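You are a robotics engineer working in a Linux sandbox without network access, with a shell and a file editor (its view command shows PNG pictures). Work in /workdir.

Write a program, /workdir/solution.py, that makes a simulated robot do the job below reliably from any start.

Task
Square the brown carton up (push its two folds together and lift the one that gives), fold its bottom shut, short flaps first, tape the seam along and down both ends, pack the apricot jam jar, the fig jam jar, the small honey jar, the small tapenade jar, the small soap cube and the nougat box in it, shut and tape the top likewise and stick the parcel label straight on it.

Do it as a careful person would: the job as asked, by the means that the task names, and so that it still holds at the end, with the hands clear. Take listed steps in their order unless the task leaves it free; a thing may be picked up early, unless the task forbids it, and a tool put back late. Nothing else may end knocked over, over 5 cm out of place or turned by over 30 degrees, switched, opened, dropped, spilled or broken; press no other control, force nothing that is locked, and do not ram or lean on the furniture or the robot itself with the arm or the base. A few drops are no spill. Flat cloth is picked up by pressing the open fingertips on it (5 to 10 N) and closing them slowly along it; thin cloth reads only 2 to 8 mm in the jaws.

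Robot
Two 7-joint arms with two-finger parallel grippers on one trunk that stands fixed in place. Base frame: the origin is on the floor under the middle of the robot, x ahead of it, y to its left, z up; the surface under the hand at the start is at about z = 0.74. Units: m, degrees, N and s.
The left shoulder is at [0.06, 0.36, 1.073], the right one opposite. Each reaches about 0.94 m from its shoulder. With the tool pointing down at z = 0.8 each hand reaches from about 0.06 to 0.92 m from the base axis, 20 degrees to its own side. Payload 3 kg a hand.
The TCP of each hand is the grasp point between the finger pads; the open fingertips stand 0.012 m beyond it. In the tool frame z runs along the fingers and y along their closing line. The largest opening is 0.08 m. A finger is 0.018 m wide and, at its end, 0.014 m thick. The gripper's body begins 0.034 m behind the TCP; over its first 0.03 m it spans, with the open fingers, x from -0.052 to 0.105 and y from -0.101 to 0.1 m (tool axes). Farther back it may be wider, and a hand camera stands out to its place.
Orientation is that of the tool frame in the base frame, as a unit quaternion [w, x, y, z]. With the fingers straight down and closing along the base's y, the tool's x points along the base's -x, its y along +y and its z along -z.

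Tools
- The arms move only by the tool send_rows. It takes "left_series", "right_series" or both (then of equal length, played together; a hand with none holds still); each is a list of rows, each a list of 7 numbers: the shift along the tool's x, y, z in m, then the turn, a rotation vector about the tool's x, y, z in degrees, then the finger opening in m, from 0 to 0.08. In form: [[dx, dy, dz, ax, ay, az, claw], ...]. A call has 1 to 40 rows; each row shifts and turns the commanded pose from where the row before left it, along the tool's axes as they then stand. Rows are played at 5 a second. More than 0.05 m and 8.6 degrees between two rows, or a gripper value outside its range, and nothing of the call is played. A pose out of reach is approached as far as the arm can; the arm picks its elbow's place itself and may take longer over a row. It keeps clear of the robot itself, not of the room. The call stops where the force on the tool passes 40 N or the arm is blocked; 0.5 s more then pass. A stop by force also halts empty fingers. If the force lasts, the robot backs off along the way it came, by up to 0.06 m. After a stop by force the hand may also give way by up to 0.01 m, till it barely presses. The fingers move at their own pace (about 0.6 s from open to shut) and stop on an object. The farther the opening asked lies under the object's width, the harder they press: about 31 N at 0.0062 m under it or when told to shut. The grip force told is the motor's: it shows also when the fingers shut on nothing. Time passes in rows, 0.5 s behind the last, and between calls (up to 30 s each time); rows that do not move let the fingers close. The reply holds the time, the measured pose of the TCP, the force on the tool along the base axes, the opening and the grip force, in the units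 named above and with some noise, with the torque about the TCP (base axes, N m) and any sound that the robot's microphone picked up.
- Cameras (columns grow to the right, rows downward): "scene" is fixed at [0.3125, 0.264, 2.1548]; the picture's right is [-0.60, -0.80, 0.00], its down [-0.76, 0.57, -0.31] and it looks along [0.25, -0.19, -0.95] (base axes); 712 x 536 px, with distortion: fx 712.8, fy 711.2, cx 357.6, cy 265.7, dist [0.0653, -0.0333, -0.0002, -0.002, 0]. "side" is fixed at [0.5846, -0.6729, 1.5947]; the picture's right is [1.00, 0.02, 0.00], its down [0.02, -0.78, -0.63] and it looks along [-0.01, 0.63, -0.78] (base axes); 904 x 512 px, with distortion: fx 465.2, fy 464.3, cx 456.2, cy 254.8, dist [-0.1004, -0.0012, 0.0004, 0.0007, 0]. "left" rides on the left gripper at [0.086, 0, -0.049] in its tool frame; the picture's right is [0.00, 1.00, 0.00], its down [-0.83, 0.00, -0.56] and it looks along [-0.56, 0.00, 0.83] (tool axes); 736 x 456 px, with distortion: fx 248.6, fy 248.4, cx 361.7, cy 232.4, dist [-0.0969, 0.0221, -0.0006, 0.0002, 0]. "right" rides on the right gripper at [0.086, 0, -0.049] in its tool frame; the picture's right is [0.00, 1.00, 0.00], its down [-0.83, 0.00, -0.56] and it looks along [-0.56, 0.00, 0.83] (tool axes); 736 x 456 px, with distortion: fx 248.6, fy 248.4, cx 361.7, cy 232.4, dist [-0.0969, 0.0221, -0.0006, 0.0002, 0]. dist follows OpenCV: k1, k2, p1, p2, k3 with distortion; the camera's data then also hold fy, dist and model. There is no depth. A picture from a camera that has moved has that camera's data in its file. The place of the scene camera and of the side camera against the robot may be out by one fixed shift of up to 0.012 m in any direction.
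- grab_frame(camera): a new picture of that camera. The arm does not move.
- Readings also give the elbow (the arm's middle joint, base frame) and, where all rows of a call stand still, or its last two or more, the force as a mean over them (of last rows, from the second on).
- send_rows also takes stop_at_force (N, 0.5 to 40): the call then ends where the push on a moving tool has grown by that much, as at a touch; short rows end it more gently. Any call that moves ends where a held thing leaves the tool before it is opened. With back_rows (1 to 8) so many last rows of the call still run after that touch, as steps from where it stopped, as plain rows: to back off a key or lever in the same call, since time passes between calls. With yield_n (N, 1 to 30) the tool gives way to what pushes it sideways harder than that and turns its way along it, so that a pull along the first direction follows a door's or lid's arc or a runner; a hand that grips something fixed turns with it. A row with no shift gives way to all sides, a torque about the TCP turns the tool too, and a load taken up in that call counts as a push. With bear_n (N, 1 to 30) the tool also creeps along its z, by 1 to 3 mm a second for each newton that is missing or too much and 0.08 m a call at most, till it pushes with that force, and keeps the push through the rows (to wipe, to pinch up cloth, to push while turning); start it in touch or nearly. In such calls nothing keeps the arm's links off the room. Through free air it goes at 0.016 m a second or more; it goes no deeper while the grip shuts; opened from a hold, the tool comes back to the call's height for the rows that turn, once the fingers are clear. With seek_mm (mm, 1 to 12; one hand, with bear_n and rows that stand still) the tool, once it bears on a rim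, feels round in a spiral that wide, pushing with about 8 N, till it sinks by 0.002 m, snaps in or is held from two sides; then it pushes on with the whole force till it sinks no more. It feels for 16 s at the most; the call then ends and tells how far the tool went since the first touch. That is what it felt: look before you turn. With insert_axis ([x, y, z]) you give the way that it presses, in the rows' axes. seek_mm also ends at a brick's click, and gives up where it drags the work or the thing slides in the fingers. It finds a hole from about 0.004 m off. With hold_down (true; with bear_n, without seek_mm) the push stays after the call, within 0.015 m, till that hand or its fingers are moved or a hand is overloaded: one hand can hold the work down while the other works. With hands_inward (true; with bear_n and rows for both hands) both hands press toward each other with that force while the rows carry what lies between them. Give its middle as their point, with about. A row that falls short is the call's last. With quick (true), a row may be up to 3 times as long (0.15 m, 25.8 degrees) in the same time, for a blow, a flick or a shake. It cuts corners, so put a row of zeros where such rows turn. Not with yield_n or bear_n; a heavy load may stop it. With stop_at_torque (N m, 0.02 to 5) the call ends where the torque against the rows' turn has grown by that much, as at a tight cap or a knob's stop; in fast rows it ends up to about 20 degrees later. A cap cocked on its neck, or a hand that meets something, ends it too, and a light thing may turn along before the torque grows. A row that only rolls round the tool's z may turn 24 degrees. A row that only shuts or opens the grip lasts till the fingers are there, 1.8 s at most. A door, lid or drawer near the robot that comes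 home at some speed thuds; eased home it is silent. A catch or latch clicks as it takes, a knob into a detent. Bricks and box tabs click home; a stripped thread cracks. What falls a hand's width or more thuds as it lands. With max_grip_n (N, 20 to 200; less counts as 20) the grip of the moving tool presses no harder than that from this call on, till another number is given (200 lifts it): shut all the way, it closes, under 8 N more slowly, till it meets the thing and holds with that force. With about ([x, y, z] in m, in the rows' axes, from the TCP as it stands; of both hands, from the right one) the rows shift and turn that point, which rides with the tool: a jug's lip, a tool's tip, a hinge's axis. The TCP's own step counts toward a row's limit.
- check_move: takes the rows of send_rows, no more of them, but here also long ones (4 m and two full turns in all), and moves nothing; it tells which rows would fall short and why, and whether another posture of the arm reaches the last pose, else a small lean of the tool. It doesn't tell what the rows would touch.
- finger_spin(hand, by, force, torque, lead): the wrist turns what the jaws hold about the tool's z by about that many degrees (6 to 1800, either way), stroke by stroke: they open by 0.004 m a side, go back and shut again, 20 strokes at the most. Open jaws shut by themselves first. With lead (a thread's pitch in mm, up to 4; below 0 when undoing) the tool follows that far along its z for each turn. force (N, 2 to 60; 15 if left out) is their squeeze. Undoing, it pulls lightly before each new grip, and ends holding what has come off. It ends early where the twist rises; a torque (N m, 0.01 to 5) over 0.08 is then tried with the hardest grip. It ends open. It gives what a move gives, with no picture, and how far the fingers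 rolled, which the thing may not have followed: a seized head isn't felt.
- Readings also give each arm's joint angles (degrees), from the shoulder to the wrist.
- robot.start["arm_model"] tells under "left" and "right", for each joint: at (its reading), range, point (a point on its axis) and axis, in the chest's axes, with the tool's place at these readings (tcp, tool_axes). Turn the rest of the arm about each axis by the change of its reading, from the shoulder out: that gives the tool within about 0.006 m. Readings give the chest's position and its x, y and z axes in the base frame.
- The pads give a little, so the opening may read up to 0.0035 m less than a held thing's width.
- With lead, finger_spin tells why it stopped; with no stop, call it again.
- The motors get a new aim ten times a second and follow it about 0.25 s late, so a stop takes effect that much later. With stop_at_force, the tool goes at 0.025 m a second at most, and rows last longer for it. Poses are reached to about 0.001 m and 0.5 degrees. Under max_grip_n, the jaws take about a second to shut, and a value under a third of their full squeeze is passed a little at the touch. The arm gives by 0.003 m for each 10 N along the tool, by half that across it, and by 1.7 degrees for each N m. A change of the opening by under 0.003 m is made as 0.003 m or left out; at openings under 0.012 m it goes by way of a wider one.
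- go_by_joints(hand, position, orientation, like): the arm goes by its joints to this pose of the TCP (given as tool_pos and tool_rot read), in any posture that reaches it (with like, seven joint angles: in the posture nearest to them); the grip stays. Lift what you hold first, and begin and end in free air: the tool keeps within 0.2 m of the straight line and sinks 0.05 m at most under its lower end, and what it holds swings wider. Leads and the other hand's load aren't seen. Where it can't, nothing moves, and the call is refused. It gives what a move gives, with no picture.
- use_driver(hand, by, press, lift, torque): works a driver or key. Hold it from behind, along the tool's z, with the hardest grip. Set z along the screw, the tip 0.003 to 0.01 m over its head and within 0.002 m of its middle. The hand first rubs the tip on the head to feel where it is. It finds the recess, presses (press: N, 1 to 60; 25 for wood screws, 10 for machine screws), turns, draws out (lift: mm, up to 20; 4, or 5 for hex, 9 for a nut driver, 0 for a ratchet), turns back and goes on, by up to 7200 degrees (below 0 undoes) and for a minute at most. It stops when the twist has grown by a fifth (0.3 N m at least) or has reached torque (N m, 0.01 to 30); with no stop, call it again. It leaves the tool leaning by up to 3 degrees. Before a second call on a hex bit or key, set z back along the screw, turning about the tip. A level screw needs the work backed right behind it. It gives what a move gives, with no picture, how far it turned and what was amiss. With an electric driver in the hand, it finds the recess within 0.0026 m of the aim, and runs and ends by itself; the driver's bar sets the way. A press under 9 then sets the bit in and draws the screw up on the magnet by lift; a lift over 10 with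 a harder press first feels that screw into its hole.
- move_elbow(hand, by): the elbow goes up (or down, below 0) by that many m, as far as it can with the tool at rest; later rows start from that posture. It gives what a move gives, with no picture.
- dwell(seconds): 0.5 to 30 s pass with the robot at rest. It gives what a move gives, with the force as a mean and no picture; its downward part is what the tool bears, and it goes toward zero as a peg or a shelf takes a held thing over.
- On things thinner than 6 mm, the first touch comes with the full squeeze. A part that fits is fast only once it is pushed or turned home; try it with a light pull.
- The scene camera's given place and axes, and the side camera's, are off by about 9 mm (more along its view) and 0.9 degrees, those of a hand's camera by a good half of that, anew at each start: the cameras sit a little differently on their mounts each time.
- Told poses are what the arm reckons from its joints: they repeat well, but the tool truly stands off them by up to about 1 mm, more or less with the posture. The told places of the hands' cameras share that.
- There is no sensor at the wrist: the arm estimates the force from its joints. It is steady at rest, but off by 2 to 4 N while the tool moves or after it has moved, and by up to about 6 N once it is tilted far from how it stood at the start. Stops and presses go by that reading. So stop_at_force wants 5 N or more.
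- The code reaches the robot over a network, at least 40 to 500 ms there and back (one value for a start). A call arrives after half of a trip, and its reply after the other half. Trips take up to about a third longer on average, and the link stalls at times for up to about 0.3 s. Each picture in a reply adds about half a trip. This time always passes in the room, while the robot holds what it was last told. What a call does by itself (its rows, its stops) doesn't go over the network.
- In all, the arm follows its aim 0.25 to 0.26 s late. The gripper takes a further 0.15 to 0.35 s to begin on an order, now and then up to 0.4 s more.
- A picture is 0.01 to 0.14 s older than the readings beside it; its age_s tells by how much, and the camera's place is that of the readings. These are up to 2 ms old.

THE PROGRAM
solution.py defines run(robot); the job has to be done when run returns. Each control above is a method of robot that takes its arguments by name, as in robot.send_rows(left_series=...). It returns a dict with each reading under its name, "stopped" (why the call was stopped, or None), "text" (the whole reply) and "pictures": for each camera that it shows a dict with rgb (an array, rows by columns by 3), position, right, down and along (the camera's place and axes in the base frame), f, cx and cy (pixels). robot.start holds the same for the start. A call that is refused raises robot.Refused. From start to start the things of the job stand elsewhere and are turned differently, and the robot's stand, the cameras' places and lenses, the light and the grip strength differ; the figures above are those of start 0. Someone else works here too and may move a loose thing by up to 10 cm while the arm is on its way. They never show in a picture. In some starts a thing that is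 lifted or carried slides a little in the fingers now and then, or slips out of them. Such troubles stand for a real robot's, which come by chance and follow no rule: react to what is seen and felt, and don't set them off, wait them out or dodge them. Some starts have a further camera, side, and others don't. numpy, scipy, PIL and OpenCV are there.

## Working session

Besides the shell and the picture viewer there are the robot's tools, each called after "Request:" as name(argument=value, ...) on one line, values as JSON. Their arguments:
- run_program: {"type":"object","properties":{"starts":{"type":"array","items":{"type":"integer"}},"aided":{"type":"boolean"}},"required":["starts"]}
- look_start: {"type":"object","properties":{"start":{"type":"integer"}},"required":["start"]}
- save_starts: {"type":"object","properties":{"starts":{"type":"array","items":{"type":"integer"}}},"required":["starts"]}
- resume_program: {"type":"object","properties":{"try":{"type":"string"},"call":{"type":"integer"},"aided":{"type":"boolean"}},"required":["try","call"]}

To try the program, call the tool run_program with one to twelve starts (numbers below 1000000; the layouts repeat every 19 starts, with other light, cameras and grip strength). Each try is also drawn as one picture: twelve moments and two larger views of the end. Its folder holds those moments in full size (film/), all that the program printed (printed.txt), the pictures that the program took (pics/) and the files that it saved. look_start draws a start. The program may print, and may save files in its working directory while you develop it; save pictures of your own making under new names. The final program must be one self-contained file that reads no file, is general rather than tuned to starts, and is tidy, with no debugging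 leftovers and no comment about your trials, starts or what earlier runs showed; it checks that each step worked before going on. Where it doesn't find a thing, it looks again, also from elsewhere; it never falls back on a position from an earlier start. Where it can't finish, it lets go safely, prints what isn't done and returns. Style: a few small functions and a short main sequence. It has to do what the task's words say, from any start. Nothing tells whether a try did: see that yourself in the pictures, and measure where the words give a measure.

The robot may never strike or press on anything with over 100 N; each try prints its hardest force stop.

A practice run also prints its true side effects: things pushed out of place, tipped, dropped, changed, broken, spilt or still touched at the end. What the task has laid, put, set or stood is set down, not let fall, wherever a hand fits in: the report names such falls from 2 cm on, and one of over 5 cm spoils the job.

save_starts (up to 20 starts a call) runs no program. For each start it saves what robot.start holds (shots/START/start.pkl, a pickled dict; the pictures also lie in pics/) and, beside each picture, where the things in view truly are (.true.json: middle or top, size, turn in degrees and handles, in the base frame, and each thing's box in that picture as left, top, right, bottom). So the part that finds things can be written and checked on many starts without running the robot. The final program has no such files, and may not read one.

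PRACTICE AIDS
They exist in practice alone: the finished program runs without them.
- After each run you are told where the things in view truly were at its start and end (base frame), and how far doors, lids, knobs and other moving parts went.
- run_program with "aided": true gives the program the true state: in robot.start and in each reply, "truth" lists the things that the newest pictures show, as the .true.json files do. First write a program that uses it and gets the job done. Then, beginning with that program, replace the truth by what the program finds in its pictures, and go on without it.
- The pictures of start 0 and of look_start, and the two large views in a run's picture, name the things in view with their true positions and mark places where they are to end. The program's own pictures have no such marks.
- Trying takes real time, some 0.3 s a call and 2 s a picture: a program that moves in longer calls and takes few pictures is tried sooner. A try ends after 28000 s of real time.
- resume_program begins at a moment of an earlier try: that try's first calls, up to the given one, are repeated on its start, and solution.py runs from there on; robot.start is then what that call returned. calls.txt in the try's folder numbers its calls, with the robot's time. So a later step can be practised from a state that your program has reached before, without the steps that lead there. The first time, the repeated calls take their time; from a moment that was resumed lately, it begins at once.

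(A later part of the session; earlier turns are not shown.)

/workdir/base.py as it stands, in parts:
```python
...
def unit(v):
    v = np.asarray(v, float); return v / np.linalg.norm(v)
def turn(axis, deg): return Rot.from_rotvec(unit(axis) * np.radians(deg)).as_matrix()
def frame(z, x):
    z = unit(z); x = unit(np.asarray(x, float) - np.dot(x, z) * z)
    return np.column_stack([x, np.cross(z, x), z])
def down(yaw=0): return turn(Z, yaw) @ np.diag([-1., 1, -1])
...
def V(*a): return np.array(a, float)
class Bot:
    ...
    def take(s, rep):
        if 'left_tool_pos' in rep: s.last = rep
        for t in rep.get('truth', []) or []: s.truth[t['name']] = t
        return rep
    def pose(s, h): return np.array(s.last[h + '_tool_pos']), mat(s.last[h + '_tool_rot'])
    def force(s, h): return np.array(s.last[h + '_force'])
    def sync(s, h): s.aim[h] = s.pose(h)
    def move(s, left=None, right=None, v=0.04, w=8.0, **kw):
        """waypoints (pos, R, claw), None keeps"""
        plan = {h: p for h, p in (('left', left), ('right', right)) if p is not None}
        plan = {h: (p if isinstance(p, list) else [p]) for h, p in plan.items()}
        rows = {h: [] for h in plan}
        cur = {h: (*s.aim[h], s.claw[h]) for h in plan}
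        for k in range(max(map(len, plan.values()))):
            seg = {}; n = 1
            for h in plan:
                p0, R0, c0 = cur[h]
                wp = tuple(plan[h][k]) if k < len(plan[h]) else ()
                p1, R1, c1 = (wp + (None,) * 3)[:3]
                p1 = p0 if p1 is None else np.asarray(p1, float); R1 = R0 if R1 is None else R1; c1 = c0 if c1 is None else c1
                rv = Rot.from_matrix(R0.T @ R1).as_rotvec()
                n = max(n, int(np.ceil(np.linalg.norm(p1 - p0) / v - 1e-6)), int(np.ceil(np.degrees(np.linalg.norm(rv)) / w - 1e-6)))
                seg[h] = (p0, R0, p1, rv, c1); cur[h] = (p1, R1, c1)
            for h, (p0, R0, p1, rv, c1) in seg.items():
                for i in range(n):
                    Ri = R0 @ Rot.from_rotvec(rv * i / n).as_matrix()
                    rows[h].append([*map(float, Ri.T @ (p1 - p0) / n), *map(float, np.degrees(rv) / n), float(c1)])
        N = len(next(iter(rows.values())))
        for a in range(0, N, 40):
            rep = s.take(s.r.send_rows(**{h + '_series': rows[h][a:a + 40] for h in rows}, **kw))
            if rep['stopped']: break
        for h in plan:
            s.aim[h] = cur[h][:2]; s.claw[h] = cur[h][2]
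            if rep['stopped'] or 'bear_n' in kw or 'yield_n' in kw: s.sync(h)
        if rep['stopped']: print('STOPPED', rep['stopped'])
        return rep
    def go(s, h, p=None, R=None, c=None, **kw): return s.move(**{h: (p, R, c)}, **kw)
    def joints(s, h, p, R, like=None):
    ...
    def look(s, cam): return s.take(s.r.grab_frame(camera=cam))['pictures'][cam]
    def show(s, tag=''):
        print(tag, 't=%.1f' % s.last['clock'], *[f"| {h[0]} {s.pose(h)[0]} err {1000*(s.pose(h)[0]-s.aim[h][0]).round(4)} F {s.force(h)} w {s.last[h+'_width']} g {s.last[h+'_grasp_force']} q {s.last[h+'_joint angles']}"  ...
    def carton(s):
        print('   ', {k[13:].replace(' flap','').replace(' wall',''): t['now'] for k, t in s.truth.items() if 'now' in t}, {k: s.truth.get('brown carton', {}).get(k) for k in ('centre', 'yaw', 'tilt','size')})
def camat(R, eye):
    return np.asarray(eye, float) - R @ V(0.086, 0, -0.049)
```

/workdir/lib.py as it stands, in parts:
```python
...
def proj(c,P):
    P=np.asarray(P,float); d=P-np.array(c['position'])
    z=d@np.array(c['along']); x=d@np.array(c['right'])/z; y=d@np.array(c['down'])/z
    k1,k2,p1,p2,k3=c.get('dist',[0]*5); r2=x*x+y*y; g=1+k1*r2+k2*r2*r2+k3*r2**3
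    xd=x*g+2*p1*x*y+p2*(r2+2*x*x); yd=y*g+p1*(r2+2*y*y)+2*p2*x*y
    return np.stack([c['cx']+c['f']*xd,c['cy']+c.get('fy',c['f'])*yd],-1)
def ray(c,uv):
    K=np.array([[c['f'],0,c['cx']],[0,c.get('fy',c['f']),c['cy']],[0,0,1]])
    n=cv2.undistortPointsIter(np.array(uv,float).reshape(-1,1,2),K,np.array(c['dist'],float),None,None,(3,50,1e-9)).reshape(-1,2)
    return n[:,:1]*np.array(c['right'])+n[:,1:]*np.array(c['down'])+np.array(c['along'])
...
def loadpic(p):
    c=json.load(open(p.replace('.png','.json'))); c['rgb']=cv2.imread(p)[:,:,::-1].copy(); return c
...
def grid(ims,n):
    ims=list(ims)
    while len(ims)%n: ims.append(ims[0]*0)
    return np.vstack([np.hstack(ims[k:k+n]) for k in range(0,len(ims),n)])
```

```bash
cd /workdir; ls -R runs/002_start0 | head -70 | tr '\n' ' '; head -c 1500 runs/002_start0/printed.txt; grep -o "{'name': 'green tape gun[^}]*}" runs/002_start0/printed.txt; cat runs/002_start0/calls.txt | cut -c1-200
```

```text
runs/002_start0: calls.txt film film.png pics printed.txt solution.py  runs/002_start0/film: 00_0s.png 01_5s.png 02_5s.png 03_10s.png 04_10s.png 05_16s.png 06_16s.png 07_22s.png 08_22s.png 09_23s.png 10_23s.png 11_24s.png  runs/002_start0/pics: 000_left.json 000_left.png 000_right.json 000_right.png 000_scene.json 000_scene.png 000_side.json 000_side.png 003_right.json 003_right.png 006_right.json 006_right.png 008_right.json 008_right.png 011_right.json 011_right.png 014_right.json 014_right.png 018_right.json 018_right.png 019_side.json 019_side.png 020_scene.json 020_scene.png clock: 1.4
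left_tool_pos: [0.4498, 0.3001, 1.0004]
left_tool_rot: [-0.002, 0.0, 1.0, 0.002]
left_force: [0.4, 0.5, -2.1]
left_torque: [-0.15, 0.06, 0.13]
left_width: 0.08
left_grasp_force: 0.0
left_joint angles: [-1.9, -21.4, 10.9, 152.0, 5.0, 49.3, 4.9]
left_elbow: [0.021, 0.343, 1.3971]
right_tool_pos: [0.4837, -0.0435, 0.9836]
right_tool_rot: [0.001, 0.0, 1.0, 0.0]
right_force: [1.1, 0.0, -0.5]
right_torque: [-0.11, 0.1, 0.09]
right_width: 0.08
right_grasp_force: 0.1
right_joint angles: [31.0, 3.1, 5.8, 128.7, -0.4, 48.2, 37.1]
right_elbow: [0.1401, -0.3021, 1.3839]
left joints allow a turn about the tool's z of: [260.0, -150.0]
chest position: [-0.0001, -0.0001, 1.073]
chest axes: [[1.0, 0.0, 0.0001], [0.0, 1.0, 0.0], [-0.0001, 0.0, 1.0]] ['stopped', 'text', 'clock', 'left_tool_pos', 'left_tool_rot', 'left_force', 'left_torque', 'left_width', 'left_grasp_force', 'left_joint angles', 'left_elbow', 'right_tool_pos', 'right_tool_rot', 'right_force', 'right_torque', 'right_width', 'right_grasp_force', 'right_joint angles', 'right_elbow', "left joints allow a turn about the tool's z of", 'chest position', 'chest axes', 'truth', 'pictures'] []
 t=4.7 | l [0.4498 0.3001 1.0004] err [-0.2  0.1  0.4] F [-1.3  1.  -0.9] w 0.08 g 0.2 q [-1.9, -21.5, 10.8, 152.2, 5.2, 49.2, 4.8] | r [ 0.6435 -0.299   0.9313] err [-0.4  1.   0. ] F [-1.7  2.6 -0.8] w 0.08 g 0.1 q [9.2, 37.1, -5.4, 83.4, 5.3, 93.6, 2.5]
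taken ['stopped', 'text', 'taken', 'truth', 'pictures']
[{'name': 'brown carton', '{'name': 'green tape gun', 'centre': [0.606, -0.292, 0.769], 'size': [0.307, 0.125, 0.058], 'yaw': -6.0, 'tilt': 0, 'foot_top_z': [0.74, 0.798], 'handles': [[0.511, -0.299, 0.769]]}
1 1.4 s send_rows
2 4.7 s send_rows
3 5.1 s grab_frame
4 7.2 s send_rows
5 7.6 s grab_frame
6 9.8 s send_rows
7 10.2 s grab_frame
8 13.1 s send_rows
9 13.5 s grab_frame
10 16.4 s send_rows
11 16.8 s grab_frame
12 19.6 s send_rows
13 21.7 s send_rows
14 22.1 s grab_frame
15 22.8 s grab_frame
16 23.4 s grab_frame
```

```bash
cd /workdir; cat > mont.py <<'E'
import sys,glob
from lib import *
# usage: mont.py out ncols scale files...
out,n,sc=sys.argv[1],int(sys.argv[2]),float(sys.argv[3])
ims=[]
for f in sys.argv[4:]:
    im=cv2.imread(f); 
    ims.append((f,im))
h=int(456*sc); w=int(736*sc); o=[]
for f,im in ims:
    k=min(h/im.shape[0],w/im.shape[1]); im=cv2.resize(im,None,fx=k,fy=k,interpolation=cv2.INTER_AREA if k<1 else cv2.INTER_CUBIC)
    c=np.zeros((h,w,3),np.uint8); c[:im.shape[0],:im.shape[1]]=im[:h,:w]
    cv2.putText(c,f.split('/')[-1][:-4],(5,18),0,0.6,(0,255,0),2); o.append(c)
cv2.imwrite(out,grid(o,n))
E
python3 mont.py v/a.png 2 1.2 runs/002_start0/pics/0{03,06,08,11,14,18}_right.png
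```

```text
(no output)
```

View /workdir/v/a.png

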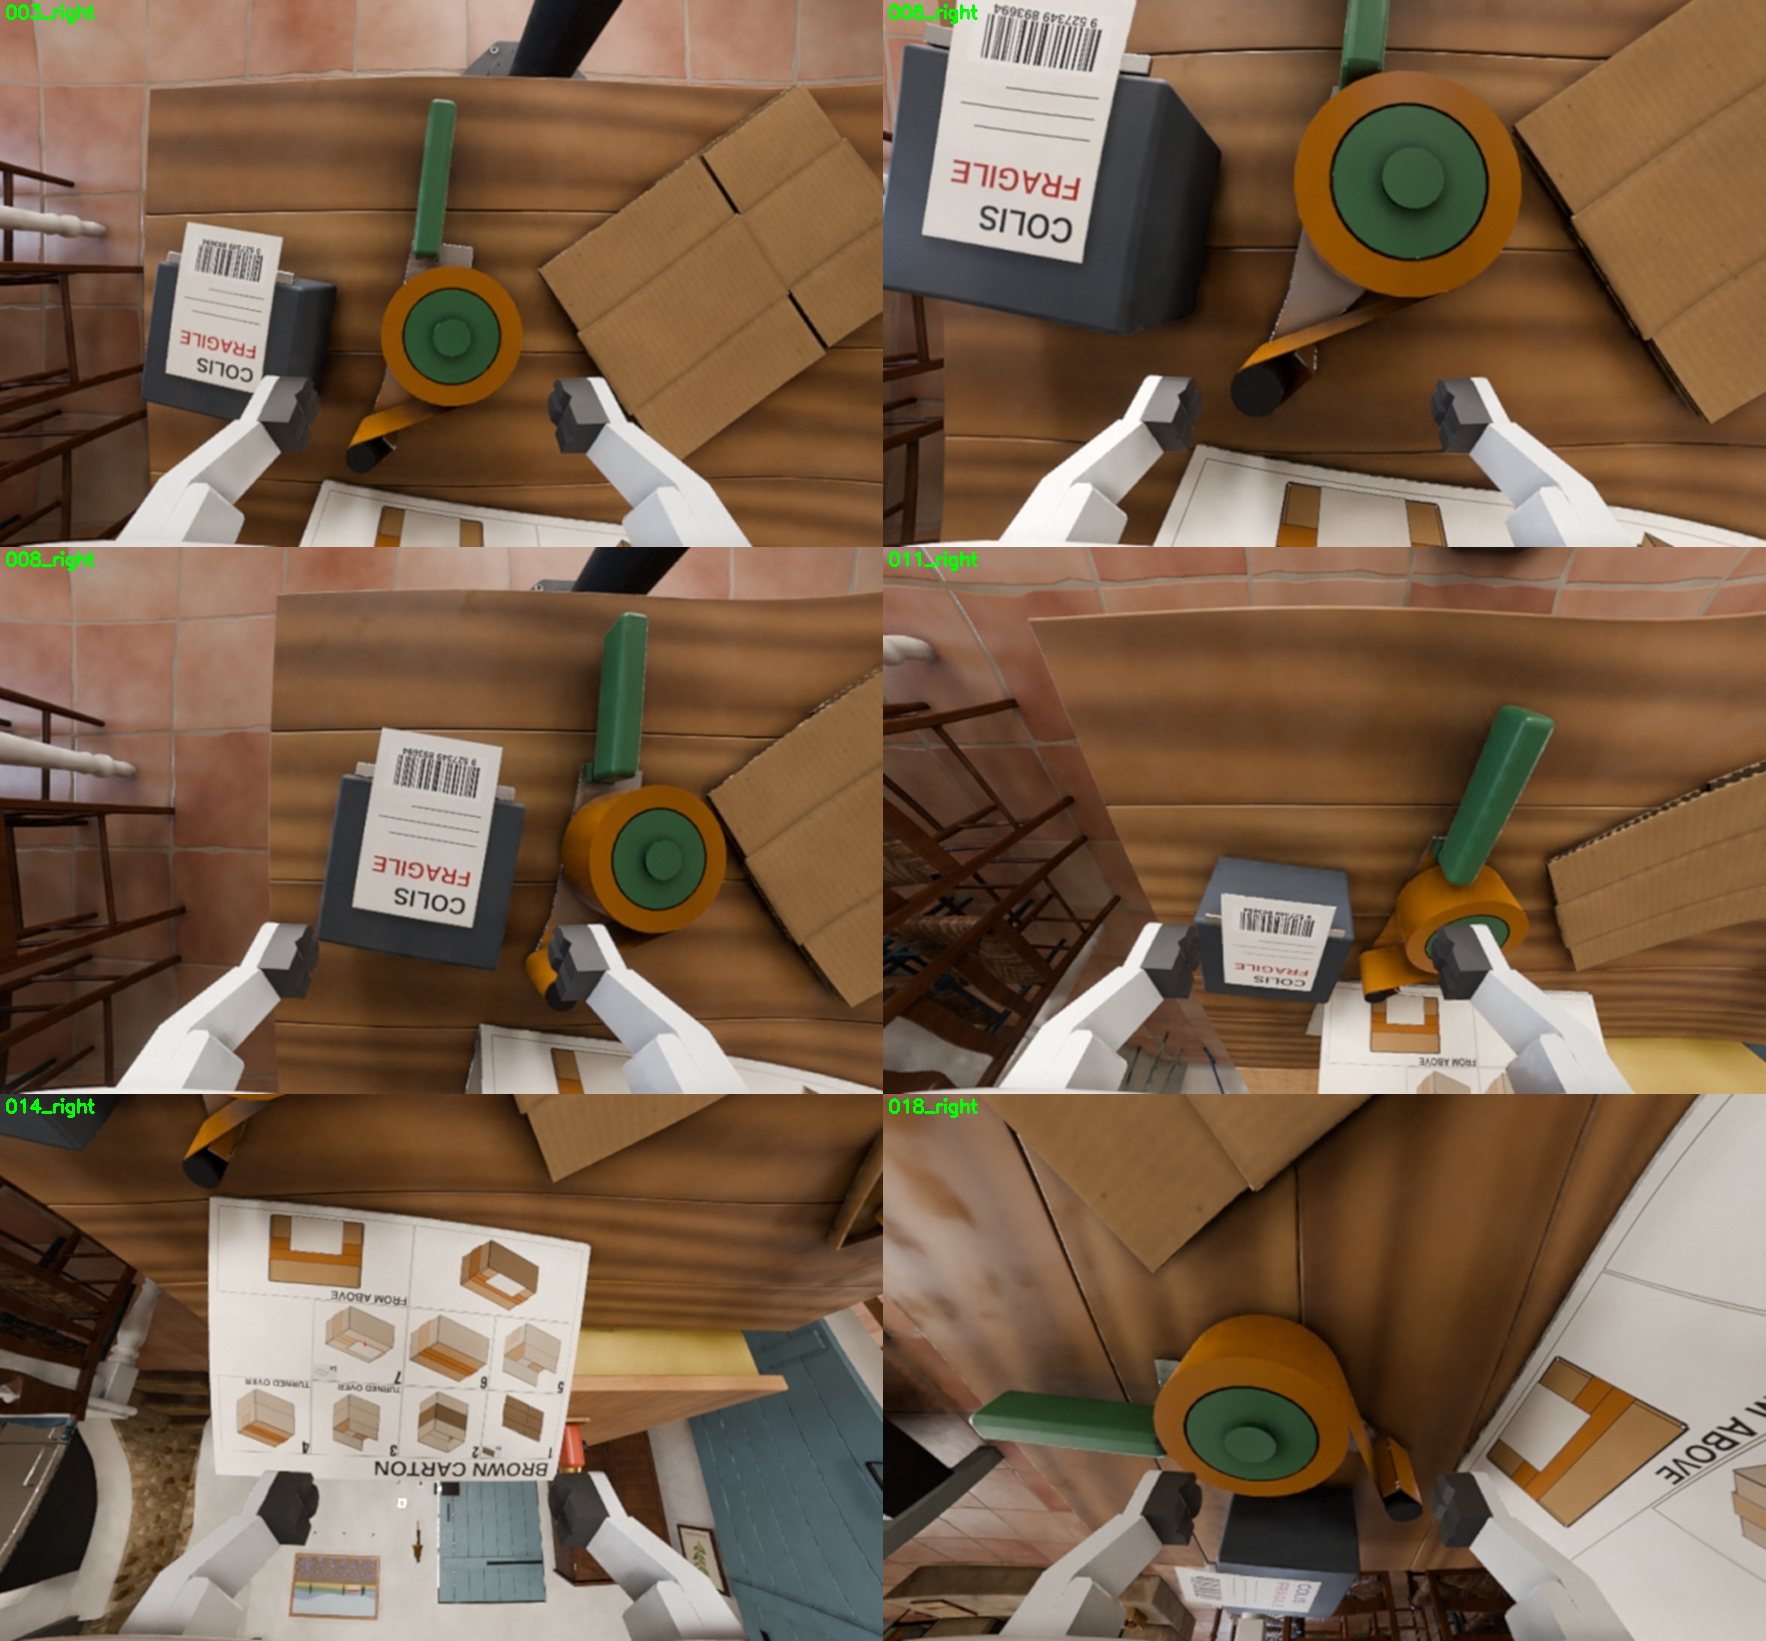

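```bash
cd /workdir; cat > e.py <<'E'
def lookat(eye, tgt, dn):
    al = unit(np.asarray(tgt) - eye); d = unit(dn - np.dot(dn, al) * al); r = np.cross(d, al)
    C = np.column_stack([r, d, al]); T = np.column_stack([V(0,1,0), unit(V(-.83,0,-.56)), unit(V(-.56,0,.83))])
    R = C @ T.T
    return camat(R, eye), R
def run(robot):
    b = Bot(robot)
    b.go('left', V(0.45, 0.45, 1.0), down(0))
    n = V(0.745, -0.335, 0.77)
    b.go('right', *lookat(V(0.745, -0.33, 1.0), n, X)); b.show();
    b.go('right', *lookat(V(0.745, -0.33, 0.915), n, X)); b.show(); b.look('right')
    b.go('right', V(0.70, -0.2, 1.0), down(-45)); b.go('right', V(0.72, -0.2, 0.9), down(-90))
    b.go('right', V(0.74, -0.26, 0.82), down(-90)); b.show(); b.look('right')
    b.go('right', V(0.75, -0.25, 0.81), turn(X,-25)@down(-90)); b.show(); b.look('right')
    b.go('right', V(0.70, -0.3, 1.0), down(0)); b.go('right', V(0.70, -0.35, 0.95), down(90))
    b.go('right', V(0.745, -0.38, 0.85), down(90)); b.show(); b.look('right')
    b.go('right', V(0.6, -0.35, 1.0), down(0))
    b.go('right', V(0.50, -0.43, 0.86), down(0)); b.show(); b.look('right')
    b.go('right', V(0.50, -0.43, 0.80), turn(Y,-30)@down(0)); b.show(); b.look('right')
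E
cat base.py e.py > solution.py
```

```text
(no output)
```

Request:
run_program(starts=[0])

```text
start 0: the program ran to its end; ended at 36 s after 19 calls; force stops 0; side effects: none; picture: runs/003_start0/film.png
truly, at the start (base frame, m): brown carton middle [0.552, 0.057, 0.741], turned -55.0 degrees; apricot jam jar middle [0.734, 0.365, 0.774], turned -134.0 degrees; brown carton inside top [0.517, 0.033, 0.813], turned -55.0 degrees; fig jam jar middle [0.677, 0.305, 0.774], turned -134.0 degrees; small honey jar middle [0.796, 0.306, 0.774], turned -134.0 degrees; small tapenade jar middle [0.739, 0.247, 0.774], turned -134.0 degrees; small soap cube middle [0.673, 0.423, 0.767], turned -134.0 degrees; nougat box middle [0.616, 0.364, 0.765], turned -134.0 degrees; parcel label middle [0.62, -0.454, 0.815], turned -99.0 degrees; brown carton front bottom flap middle [0.484, 0.009, 0.741], turned to 0.0 degrees (shut 90.0, open 0.0); brown carton left bottom flap middle [0.469, 0.036, 0.747], turned to 0.0 degrees (shut 90.0, open 0.0); brown carton back bottom flap middle [0.564, -0.105, 0.75], turned to 0.0 degrees (shut 90.0, open 0.0); brown carton left wall middle [0.534, 0.081, 0.747], turned to 2.0 degrees (shut 90.0, open 0.0); brown carton back wall middle [0.632, -0.058, 0.75], turned to 178.0 degrees (shut 90.0, open 0.0); brown carton left top flap middle [0.599, 0.127, 0.747], turned to 0.0 degrees (shut 90.0, open 0.0); brown carton front top flap middle [0.619, 0.104, 0.741], turned to 0.0 degrees (shut 90.0, open 0.0)
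truly, at the end (base frame, m): brown carton middle [0.552, 0.057, 0.741], turned -55.0 degrees; apricot jam jar middle [0.734, 0.365, 0.774], turned -134.0 degrees; brown carton inside top [0.517, 0.033, 0.813], turned -55.0 degrees; fig jam jar middle [0.677, 0.305, 0.774], turned -134.0 degrees; small honey jar middle [0.796, 0.306, 0.774], turned -134.0 degrees; small tapenade jar middle [0.739, 0.247, 0.774], turned -134.0 degrees; small soap cube middle [0.673, 0.423, 0.767], turned -134.0 degrees; nougat box middle [0.616, 0.364, 0.765], turned -134.0 degrees; parcel label middle [0.62, -0.454, 0.815], turned -99.0 degrees; green tape gun middle [0.606, -0.292, 0.769], turned -6.0 degrees; label feeder middle [0.646, -0.458, 0.777], turned -99.0 degrees; brown carton right bottom flap middle [0.584, -0.128, 0.744], turned to -0.0 degrees (shut 90.0, open 0.0); brown carton back bottom flap middle [0.564, -0.105, 0.75], turned to 0.0 degrees (shut 90.0, open 0.0); brown carton back wall middle [0.632, -0.058, 0.75], turned to 178.0 degrees (shut 90.0, open 0.0); goods tray middle [0.706, 0.335, 0.748], turned -134.0 degrees; brown carton front bottom flap middle [0.484, 0.009, 0.741], turned to 0.0 degrees (shut 90.0, open 0.0)
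truly, parts that move: brown carton front bottom flap turns from 90 (shut) to 0 (open) degrees: 0 at the start, 0 to 0 on the way, 0 at the end; brown carton left bottom flap turns from 90 (shut) to 0 (open) degrees: 0 at the start, 0 to 0 on the way, 0 at the end; brown carton back bottom flap turns from 90 (shut) to 0 (open) degrees: 0 at the start, 0 to 0 on the way, 0 at the end; brown carton left wall turns from 90 (shut) to 0 (open) degrees: 2 at the start, 2 to 2 on the way, 2 at the end; brown carton back wall turns from 90 (shut) to 0 (open) degrees: 178 at the start, 178 to 178 on the way, 178 at the end; brown carton left top flap turns from 90 (shut) to 0 (open) degrees: 0 at the start, 0 to 0 on the way, 0 at the end; brown carton front top flap turns from 90 (shut) to 0 (open) degrees: 0 at the start, 0 to 0 on the way, 0 at the end; brown carton back top flap turns from 90 (shut) to 0 (open) degrees: 0 at the start, 0 to 0 on the way, 0 at the end
 t=4.8 | l [0.4496 0.4503 1.    ] err [-0.4  0.3  0. ] F [-0.5  0.5 -0.5] w 0.08 g 0.0 q [-10.3, -20.1, -2.7, 151.3, -1.3, 48.8, -12.0] | r [ 0.7481 -0.2933  0.9208] err [-40.8  38.6   9.5] F [-0.8  2.7  0.1] w 0.08 g 0.2 q [5.8, 70.1, -2.8, 26.0, 3.9, 113.2, 5.1]
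 t=6.6 | l [0.4496 0.4503 1.    ] err [-0.4  0.3  0. ] F [-0.3  2.7  0. ] w 0.08 g 0.1 q [-10.3, -20.1, -2.7, 151.3, -1.3, 48.8, -12.0] | r [ 0.752  -0.2941  0.8363] err [-36.9  39.   10. ] F [-1.5  2.  -1.8] w 0.08 g 0.1 q [5.5, 75.5, -1.2, 28.4, 2.1, 105.3, 5.5]
 t=13.6 | l [0.4501 0.4501 1.    ] err [0.1 0.1 0. ] F [0.5 1.9 0.2] w 0.08 g 0.1 q [-10.3, -20.0, -2.7, 151.3, -1.3, 48.8, -12.0] | r [ 0.7065 -0.2216  0.8249] err [-33.5  38.4   4.9] F [ 0.2  0.3 -0.5] w 0.08 g 0.1 q [19.9, 37.1, -8.0, 105.2, 7.1, 33.5, 97.7]
 t=16.1 | l [0.4499 0.4511 0.9997] err [-0.1  1.1 -0.3] F [ 0.3  1.7 -0.5] w 0.08 g 0.1 q [-10.4, -20.0, -2.8, 151.3, -1.3, 48.8, -12.1] | r [ 0.7173 -0.2105  0.8169] err [-32.7  39.5   6.9] F [-0.8  0.8 -0.1] w 0.08 g 0.0 q [42.7, 48.3, -29.5, 94.2, -4.4, 46.7, 115.1]
 t=24.9 | l [0.4498 0.4509 0.9997] err [-0.2  0.9 -0.3] F [ 0.2  0.6 -2.1] w 0.08 g 0.1 q [-10.3, -20.0, -2.7, 151.3, -1.3, 48.8, -12.0] | r [ 0.7089 -0.3407  0.8564] err [-36.1  39.3   6.4] F [-0.1  0.   2.2] w 0.08 g 0.0 q [6.5, 31.9, -5.0, 108.5, 4.4, 35.3, -91.3]
 t=30.9 | l [0.4501 0.4506 0.9997] err [ 0.1  0.6 -0.3] F [ 0.8 -1.  -1.2] w 0.08 g 0.1 q [-10.3, -20.0, -2.8, 151.3, -1.3, 48.8, -12.1] | r [ 0.4638 -0.3916  0.8464] err [-36.2  38.4 -13.6] F [ 0.8  0.1 -0.8] w 0.08 g 0.2 q [16.0, 3.5, -19.3, 158.1, 6.7, 14.1, -9.7]
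 t=35.3 | l [0.4501 0.4504 0.9999] err [ 0.1  0.4 -0.1] F [-0.4  1.6 -1. ] w 0.08 g 0.1 q [-10.3, -20.0, -2.8, 151.3, -1.3, 48.8, -12.1] | r [ 0.469  -0.3917  0.7859] err [-31.   38.3 -14.1] F [-0.7  0.9  0.9] w 0.08 g 0.0 q [78.1, 46.4, -62.7, 152.4, 145.1, 36.9, -108.5]
```

```bash
cd /workdir; ls runs/003_start0/pics | grep png | tr '\n' ' '; python3 mont.py v/a.png 2 1.2 $(ls runs/003_start0/pics/0*_right.png | tail -6)
```

```text
000_left.png 000_right.png 000_scene.png 000_side.png 005_right.png 010_right.png 012_right.png 017_right.png 022_right.png 024_right.png 
```

View /workdir/v/a.png

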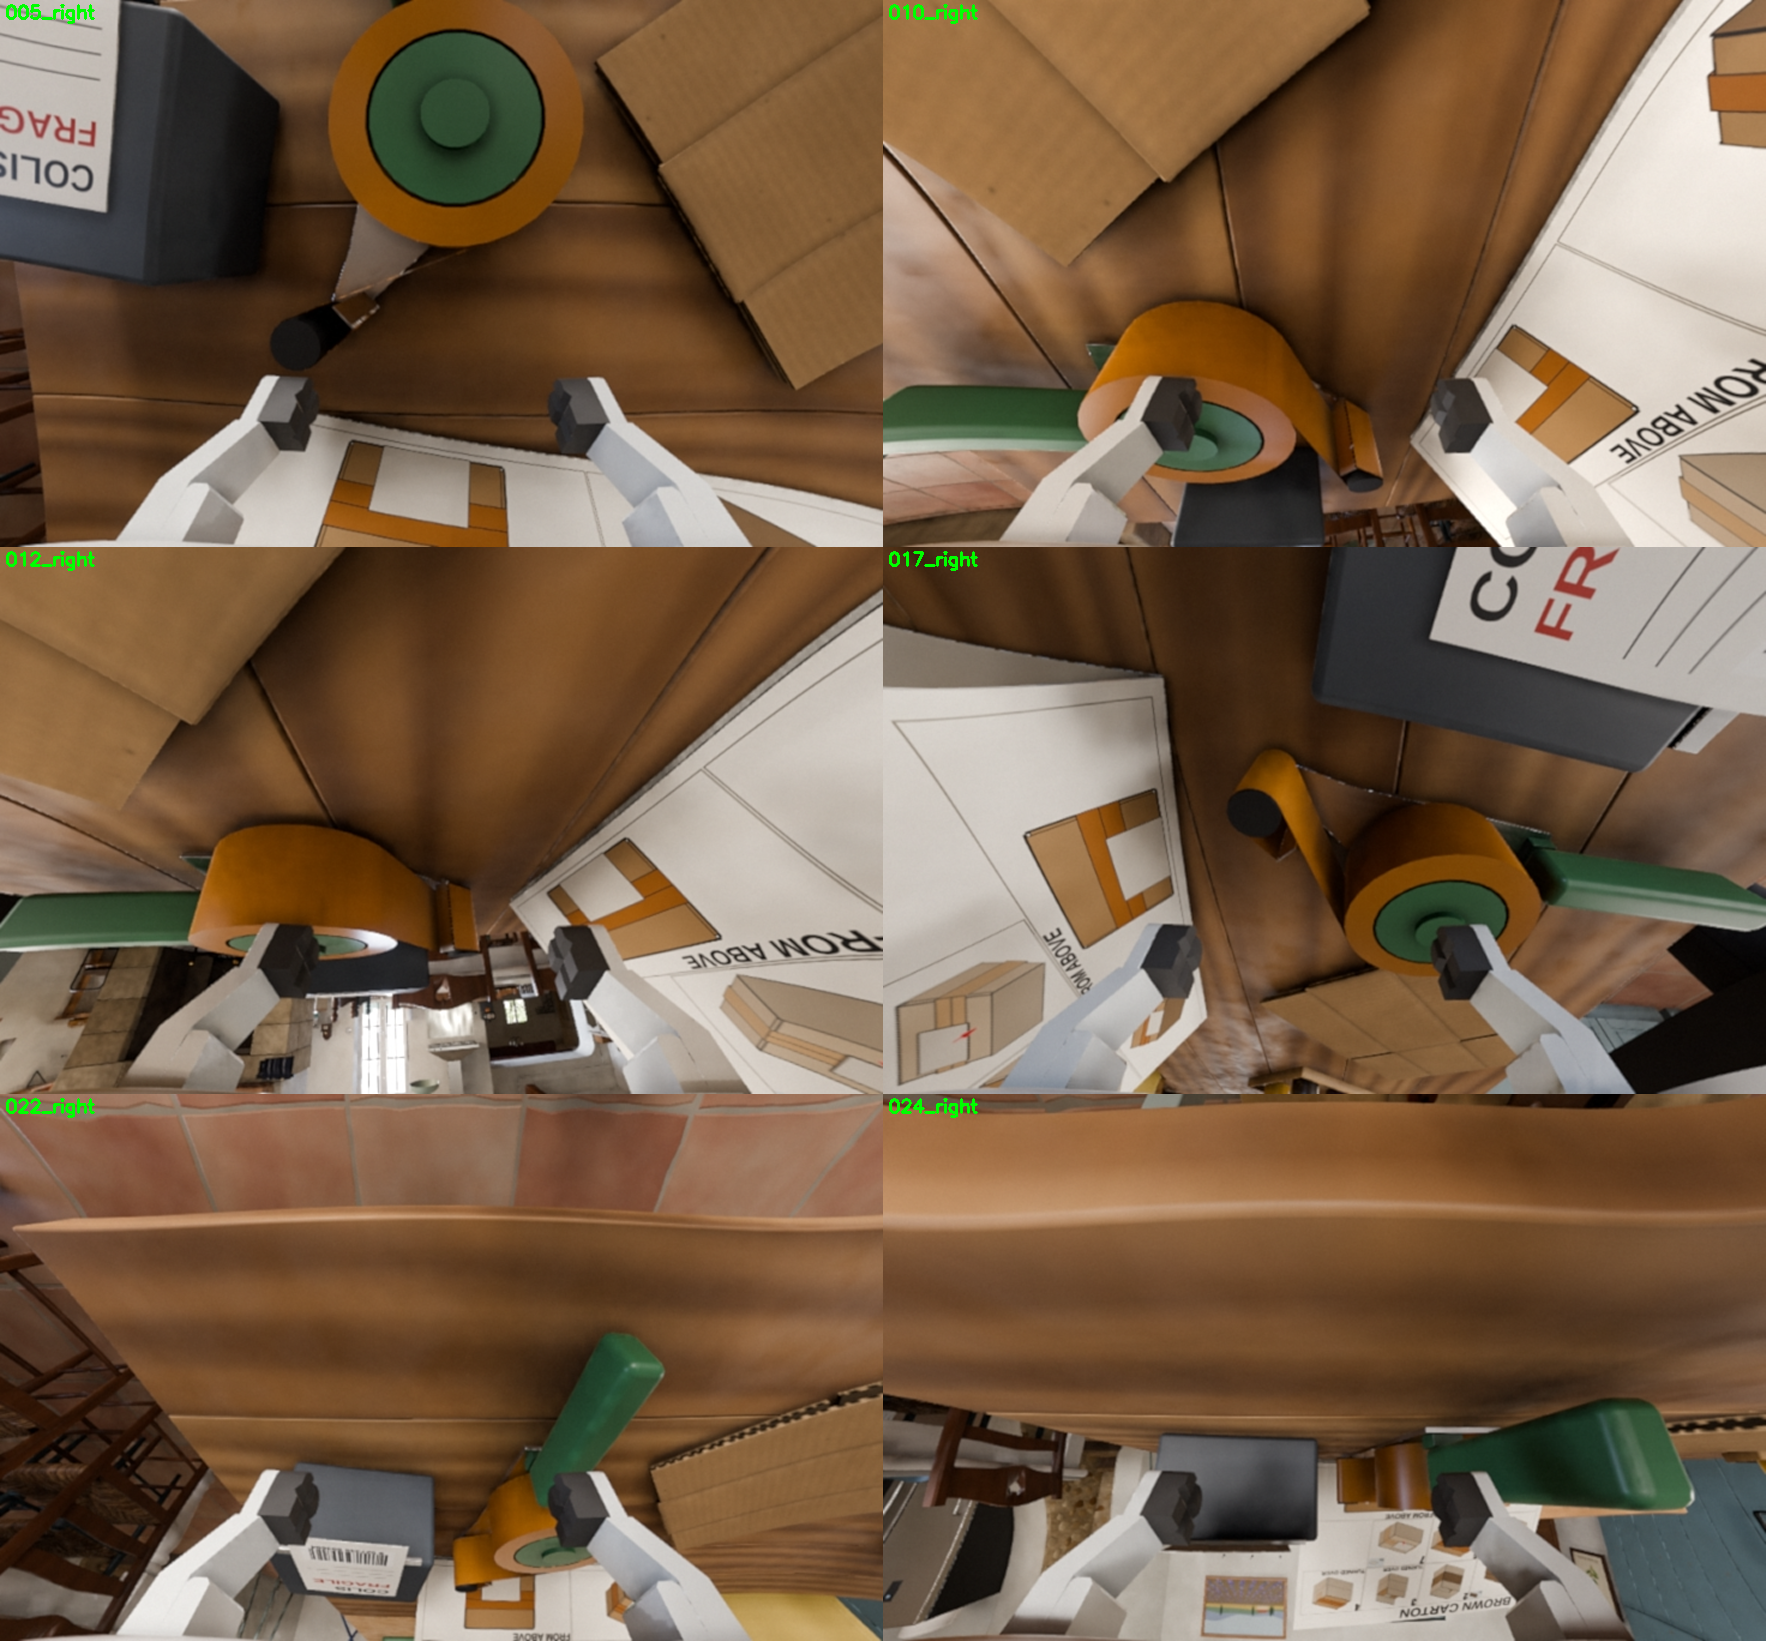

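```bash
cd /workdir; cat > crop.py <<'E'
import sys
from lib import *
# crop.py out ncols size  file:u,v,r ...
out,n,S=sys.argv[1],int(sys.argv[2]),int(sys.argv[3]); o=[]
for a in sys.argv[4:]:
    f,q=a.split(':'); q=[float(x) for x in q.split(',')]
    c=loadpic(f)
    if len(q)==4:
        u,v=proj(c,q[:3]); r=q[3]*c['f']/np.dot(np.array(q[:3])-c['position'],c['along'])
    else: u,v,r=q
    k=S/2/r; M=np.array([[k,0,S/2-k*u],[0,k,S/2-k*v]])
    im=cv2.warpAffine(c['rgb'][:,:,::-1],M,(S,S),flags=cv2.INTER_CUBIC)
    im=(255*(im/255.)**0.7).astype(np.uint8)
    cv2.putText(im,f.split('/')[-1][:-4],(5,18),0,0.6,(0,255,0),2); o.append(im)
cv2.imwrite(out,grid(o,n))
E
P=runs/003_start0/pics; Q=runs/002_start0/pics; python3 crop.py v/a.png 3 520 $P/005_right.png:280,270,60 $P/010_right.png:395,370,55 $P/012_right.png:380,305,45 $P/017_right.png:325,215,60 $Q/006_right.png:330,315,55 $Q/018_right.png:425,320,50
```

```text
(no output)
```

View /workdir/v/a.png

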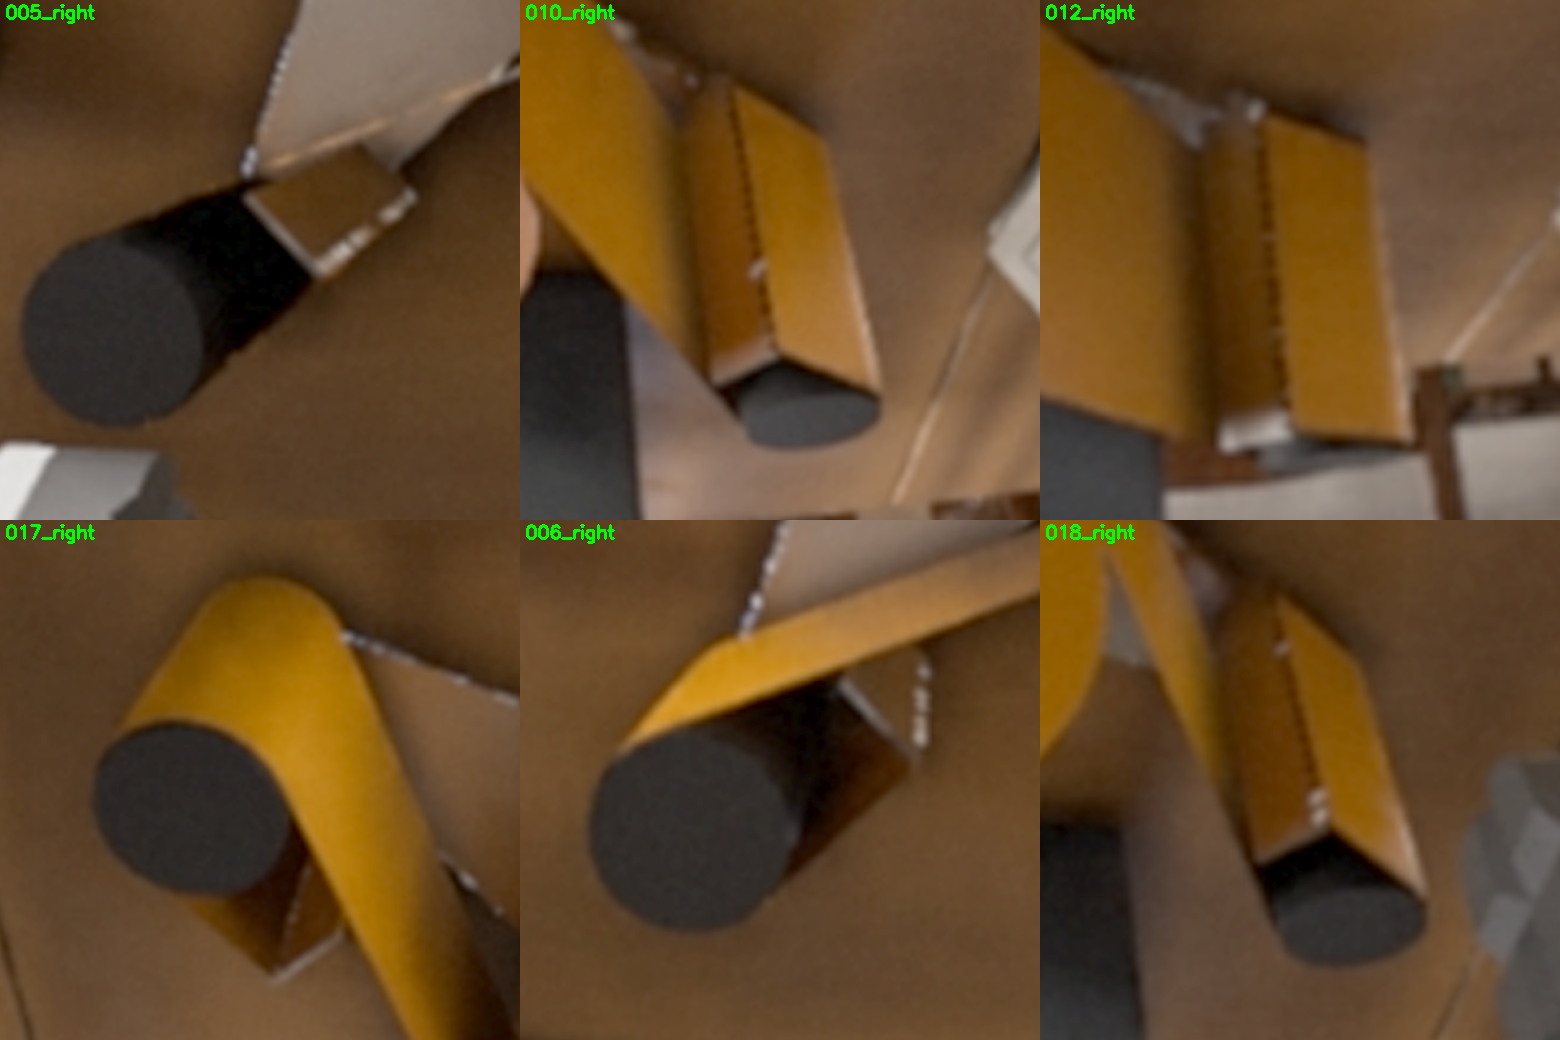

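```bash
cd /workdir; cat >> lib.py <<'E'
def tri(obs):
    A=np.zeros((3,3));b=np.zeros(3)
    for c,uv in obs:
        r=ray(c,uv)[0]; r/=np.linalg.norm(r); M=np.eye(3)-np.outer(r,r); A+=M; b+=M@np.array(c['position'])
    p=np.linalg.solve(A,b); return p,[float(np.round(np.linalg.norm(proj(c,p)-uv),1)) for c,uv in obs]
np.set_printoptions(precision=4, suppress=True, linewidth=200)
E
python3 -c "
from lib import *
P='runs/003_start0/pics/';Q='runs/002_start0/pics/'
a=loadpic(P+'005_right.png');b=loadpic(P+'017_right.png');c=loadpic(Q+'006_right.png');d=loadpic(P+'010_right.png');e=loadpic(Q+'003_right.png')
t=np.radians(-6);R=np.array([[np.cos(t),-np.sin(t),0],[np.sin(t),np.cos(t),0],[0,0,1]])
g=lambda p:R.T@(p-[0.606,-0.292,0])
for n,o in dict(roller=[(a,(246.1,286.2)),(b,(309.3,221.5)),(c,(311.4,325.6))],edge=[(a,(293.8,273.5)),(b,(328.9,260.7)),(c,(359.2,311.8)),(d,(394.6,390.5))],root=[(a,(276.5,255.5)),(c,(342.3,293.8)),(d,(380.6,396.4))],edgebot=[(a,(315.1,255)),(d,(384.4,331.9))]).items():
    p,r=tri(o);print(n,p,g(p),r)
print(21.2/248.6*(a['position'][2]-0.795))
ims=[]
for cam in (e,c,a):
  for z in (0.795,):
    s=0.0004;xs=np.arange(-0.17,0.17,s);ys=np.arange(0.08,-0.08,-s);X,Y=np.meshgrid(xs,ys)
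    W=np.stack([X,Y,X*0+z],-1)@R.T+[0.606,-0.292,0]
    uv=proj(cam,W).astype(np.float32);im=cv2.remap(cam['rgb'],uv[...,0],uv[...,1],cv2.INTER_CUBIC)[:,:,::-1].copy()
    for x in np.arange(-0.16,0.17,0.02): cv2.line(im,(int((x+0.17)/s),0),(int((x+0.17)/s),400),(255,255,255) if abs(x)<1e-6 else (150,150,150),1)
    for y in np.arange(-0.06,0.07,0.02): cv2.line(im,(0,int((0.08-y)/s)),(900,int((0.08-y)/s)),(255,255,255) if abs(y)<1e-6 else (150,150,150),1)
    ims.append(im)
cv2.imwrite('v/a.png',grid(ims[:2],1))
"
```

```text
roller [ 0.7418 -0.3572  0.7954] [ 0.1419 -0.0507  0.7954] [0.5, 0.3, 0.7]
edge [ 0.7336 -0.3306  0.7961] [ 0.1309 -0.0251  0.7961] [0.8, 1.3, 0.6, 0.6]
root [ 0.7239 -0.3395  0.7962] [ 0.1223 -0.0349  0.7962] [0.9, 0.5, 0.4]
edgebot [ 0.7333 -0.3297  0.7465] [ 0.1306 -0.0242  0.7465] [0.5, 0.4]
0.010779082864038612
```

View /workdir/v/a.png

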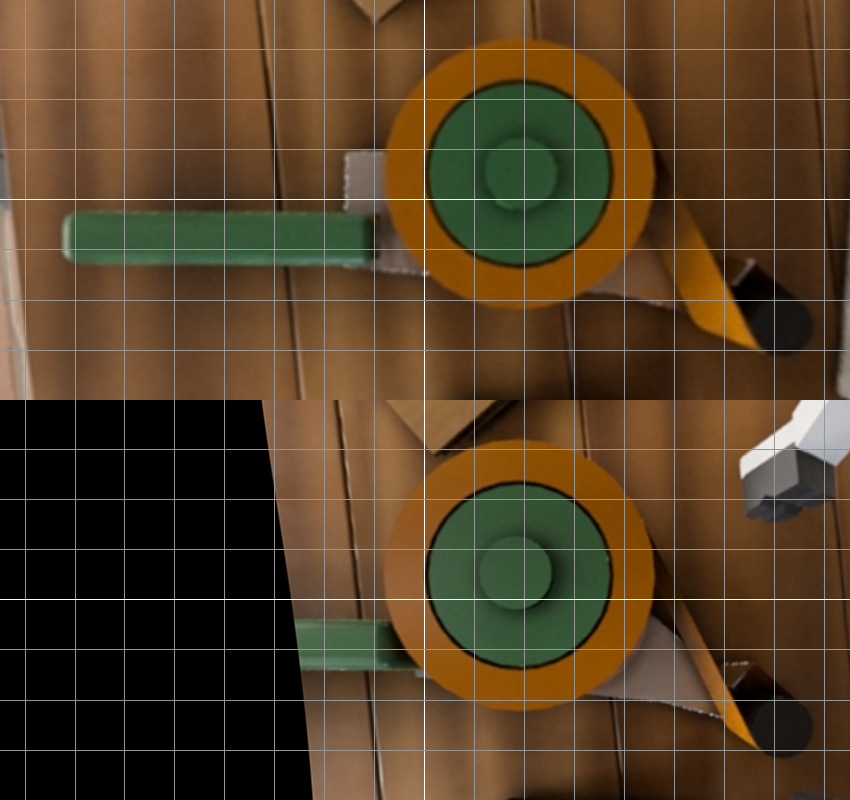

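```bash
cd /workdir; python3 - <<'E'
s=open('base.py').read()
s=s.replace("""            if rep['stopped'] or 'bear_n' in kw or 'yield_n' in kw: s.sync(h)""","""            if rep['stopped'] or 'bear_n' in kw or 'yield_n' in kw: s.sync(h)
            elif np.linalg.norm(s.pose(h)[0] - s.aim[h][0]) > 0.012:
                print('SHORT', h, s.pose(h)[0] - s.aim[h][0], [l for l in rep['text'].split('\\n') if ': [' not in l and 'width' not in l and 'grasp' not in l]); s.sync(h)""")
s+='''def lookat(eye, tgt, dn):
    al = unit(np.asarray(tgt) - eye); d = unit(dn - np.dot(dn, al) * al); r = np.cross(d, al)
    C = np.column_stack([r, d, al]); T = np.column_stack([V(0,1,0), unit(V(-.83,0,-.56)), unit(V(-.56,0,.83))])
    R = C @ T.T
    return camat(R, eye), R
'''
s=s.replace('''*[f"| {h[0]} {s.pose(h)[0]} err {1000*(s.pose(h)[0]-s.aim[h][0]).round(4)} F {s.force(h)} w {s.last[h+'_width']} g {s.last[h+'_grasp_force']} q {s.last[h+'_joint angles']}" for h in ('left', 'right')])''','''*[f"| {h[0]} {s.pose(h)[0]} e {1000*(s.pose(h)[0]-s.aim[h][0]).round(4)} F {s.force(h)} w {s.last[h+'_width']} g {s.last[h+'_grasp_force']}" + (f" q {np.round(s.last[h+'_joint angles']).astype(int)}" if q else '') for h in ('left', 'right')])''').replace("def show(s, tag=''):","def show(s, tag='', q=False):")
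open('base.py','w').write(s)
E
cat > e.py <<'E'
def run(robot):
    b = Bot(robot)
    # look at the left hand
    b.move(left=(V(0.55, 0.2, 1.05), down(0), 0.08), right=(V(0.55,-0.15,1.1), down(45)))
    b.go('right', V(0.55,-0.05,1.1), turn(X,56)@down(90)); b.show(q=True); b.look('right')
    b.go('left', R=down(-90)); b.show(q=True); b.look('right')
    b.go('left', R=down(90), c=0); b.show(q=True); b.look('right')
    c = V(0.579,0.154,0.74); u = V(0,-1,0)
    Lf = c - 0.1*u; H = c + 0.1*u
    RL = frame(-Z, -u); RR = frame(-Z, -u)
    b.move(left=(Lf - 0.025*u + 0.1*Z, RL, 0.05), right=(V(0.55,-0.15,1.0), down(0), 0.05))
    b.go('right', H + 0.165*u + 0.1*Z, RR); b.show(q=True)
    b.go('left', Lf - 0.025*u + 0.03*Z); b.go('right', H + 0.165*u + 0.03*Z)
    for h in ('left','right'):
        b.go(h, b.aim[h][0]-0.03*Z, v=0.003, stop_at_force=6); b.show('touch'); b.go(h, b.aim[h][0]+0.002*Z); b.show('up')
    b.look('scene'); b.carton()
    for d in (0.015,0.013,0.011,0.009,0.007):
        b.move(left=(V(*(Lf - d*u)[:2], b.aim['left'][0][2]),), right=(V(*(H + (0.14+d)*u)[:2], b.aim['right'][0][2]),), v=0.003); b.show(d); b.carton()
    z0 = b.aim['right'][0][2]
    for th in (4,8,12,20,30,40,50,60,70,80,90):
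        t=np.radians(th); p = H + (0.14*np.cos(t)+0.007)*u; p[2] = z0 + 0.14*(np.sin(t)-0.035)
        r=b.go('right', p, v=0.006); b.show(th); 
        if th in (12,40,70,90): b.look('scene')
        b.carton()
        if r['stopped']: break
    b.look('side')
    b.go('right', b.aim['right'][0]+0.03*u+0.03*Z, v=0.005); b.look('scene'); b.carton()
    b.go('left', b.aim['left'][0]-0.02*u+0.2*Z); b.look('scene'); b.carton()
    b.take(robot.dwell(seconds=10)); b.look('scene'); b.carton()
E
cat base.py e.py > solution.py
```

```text
(no output)
```

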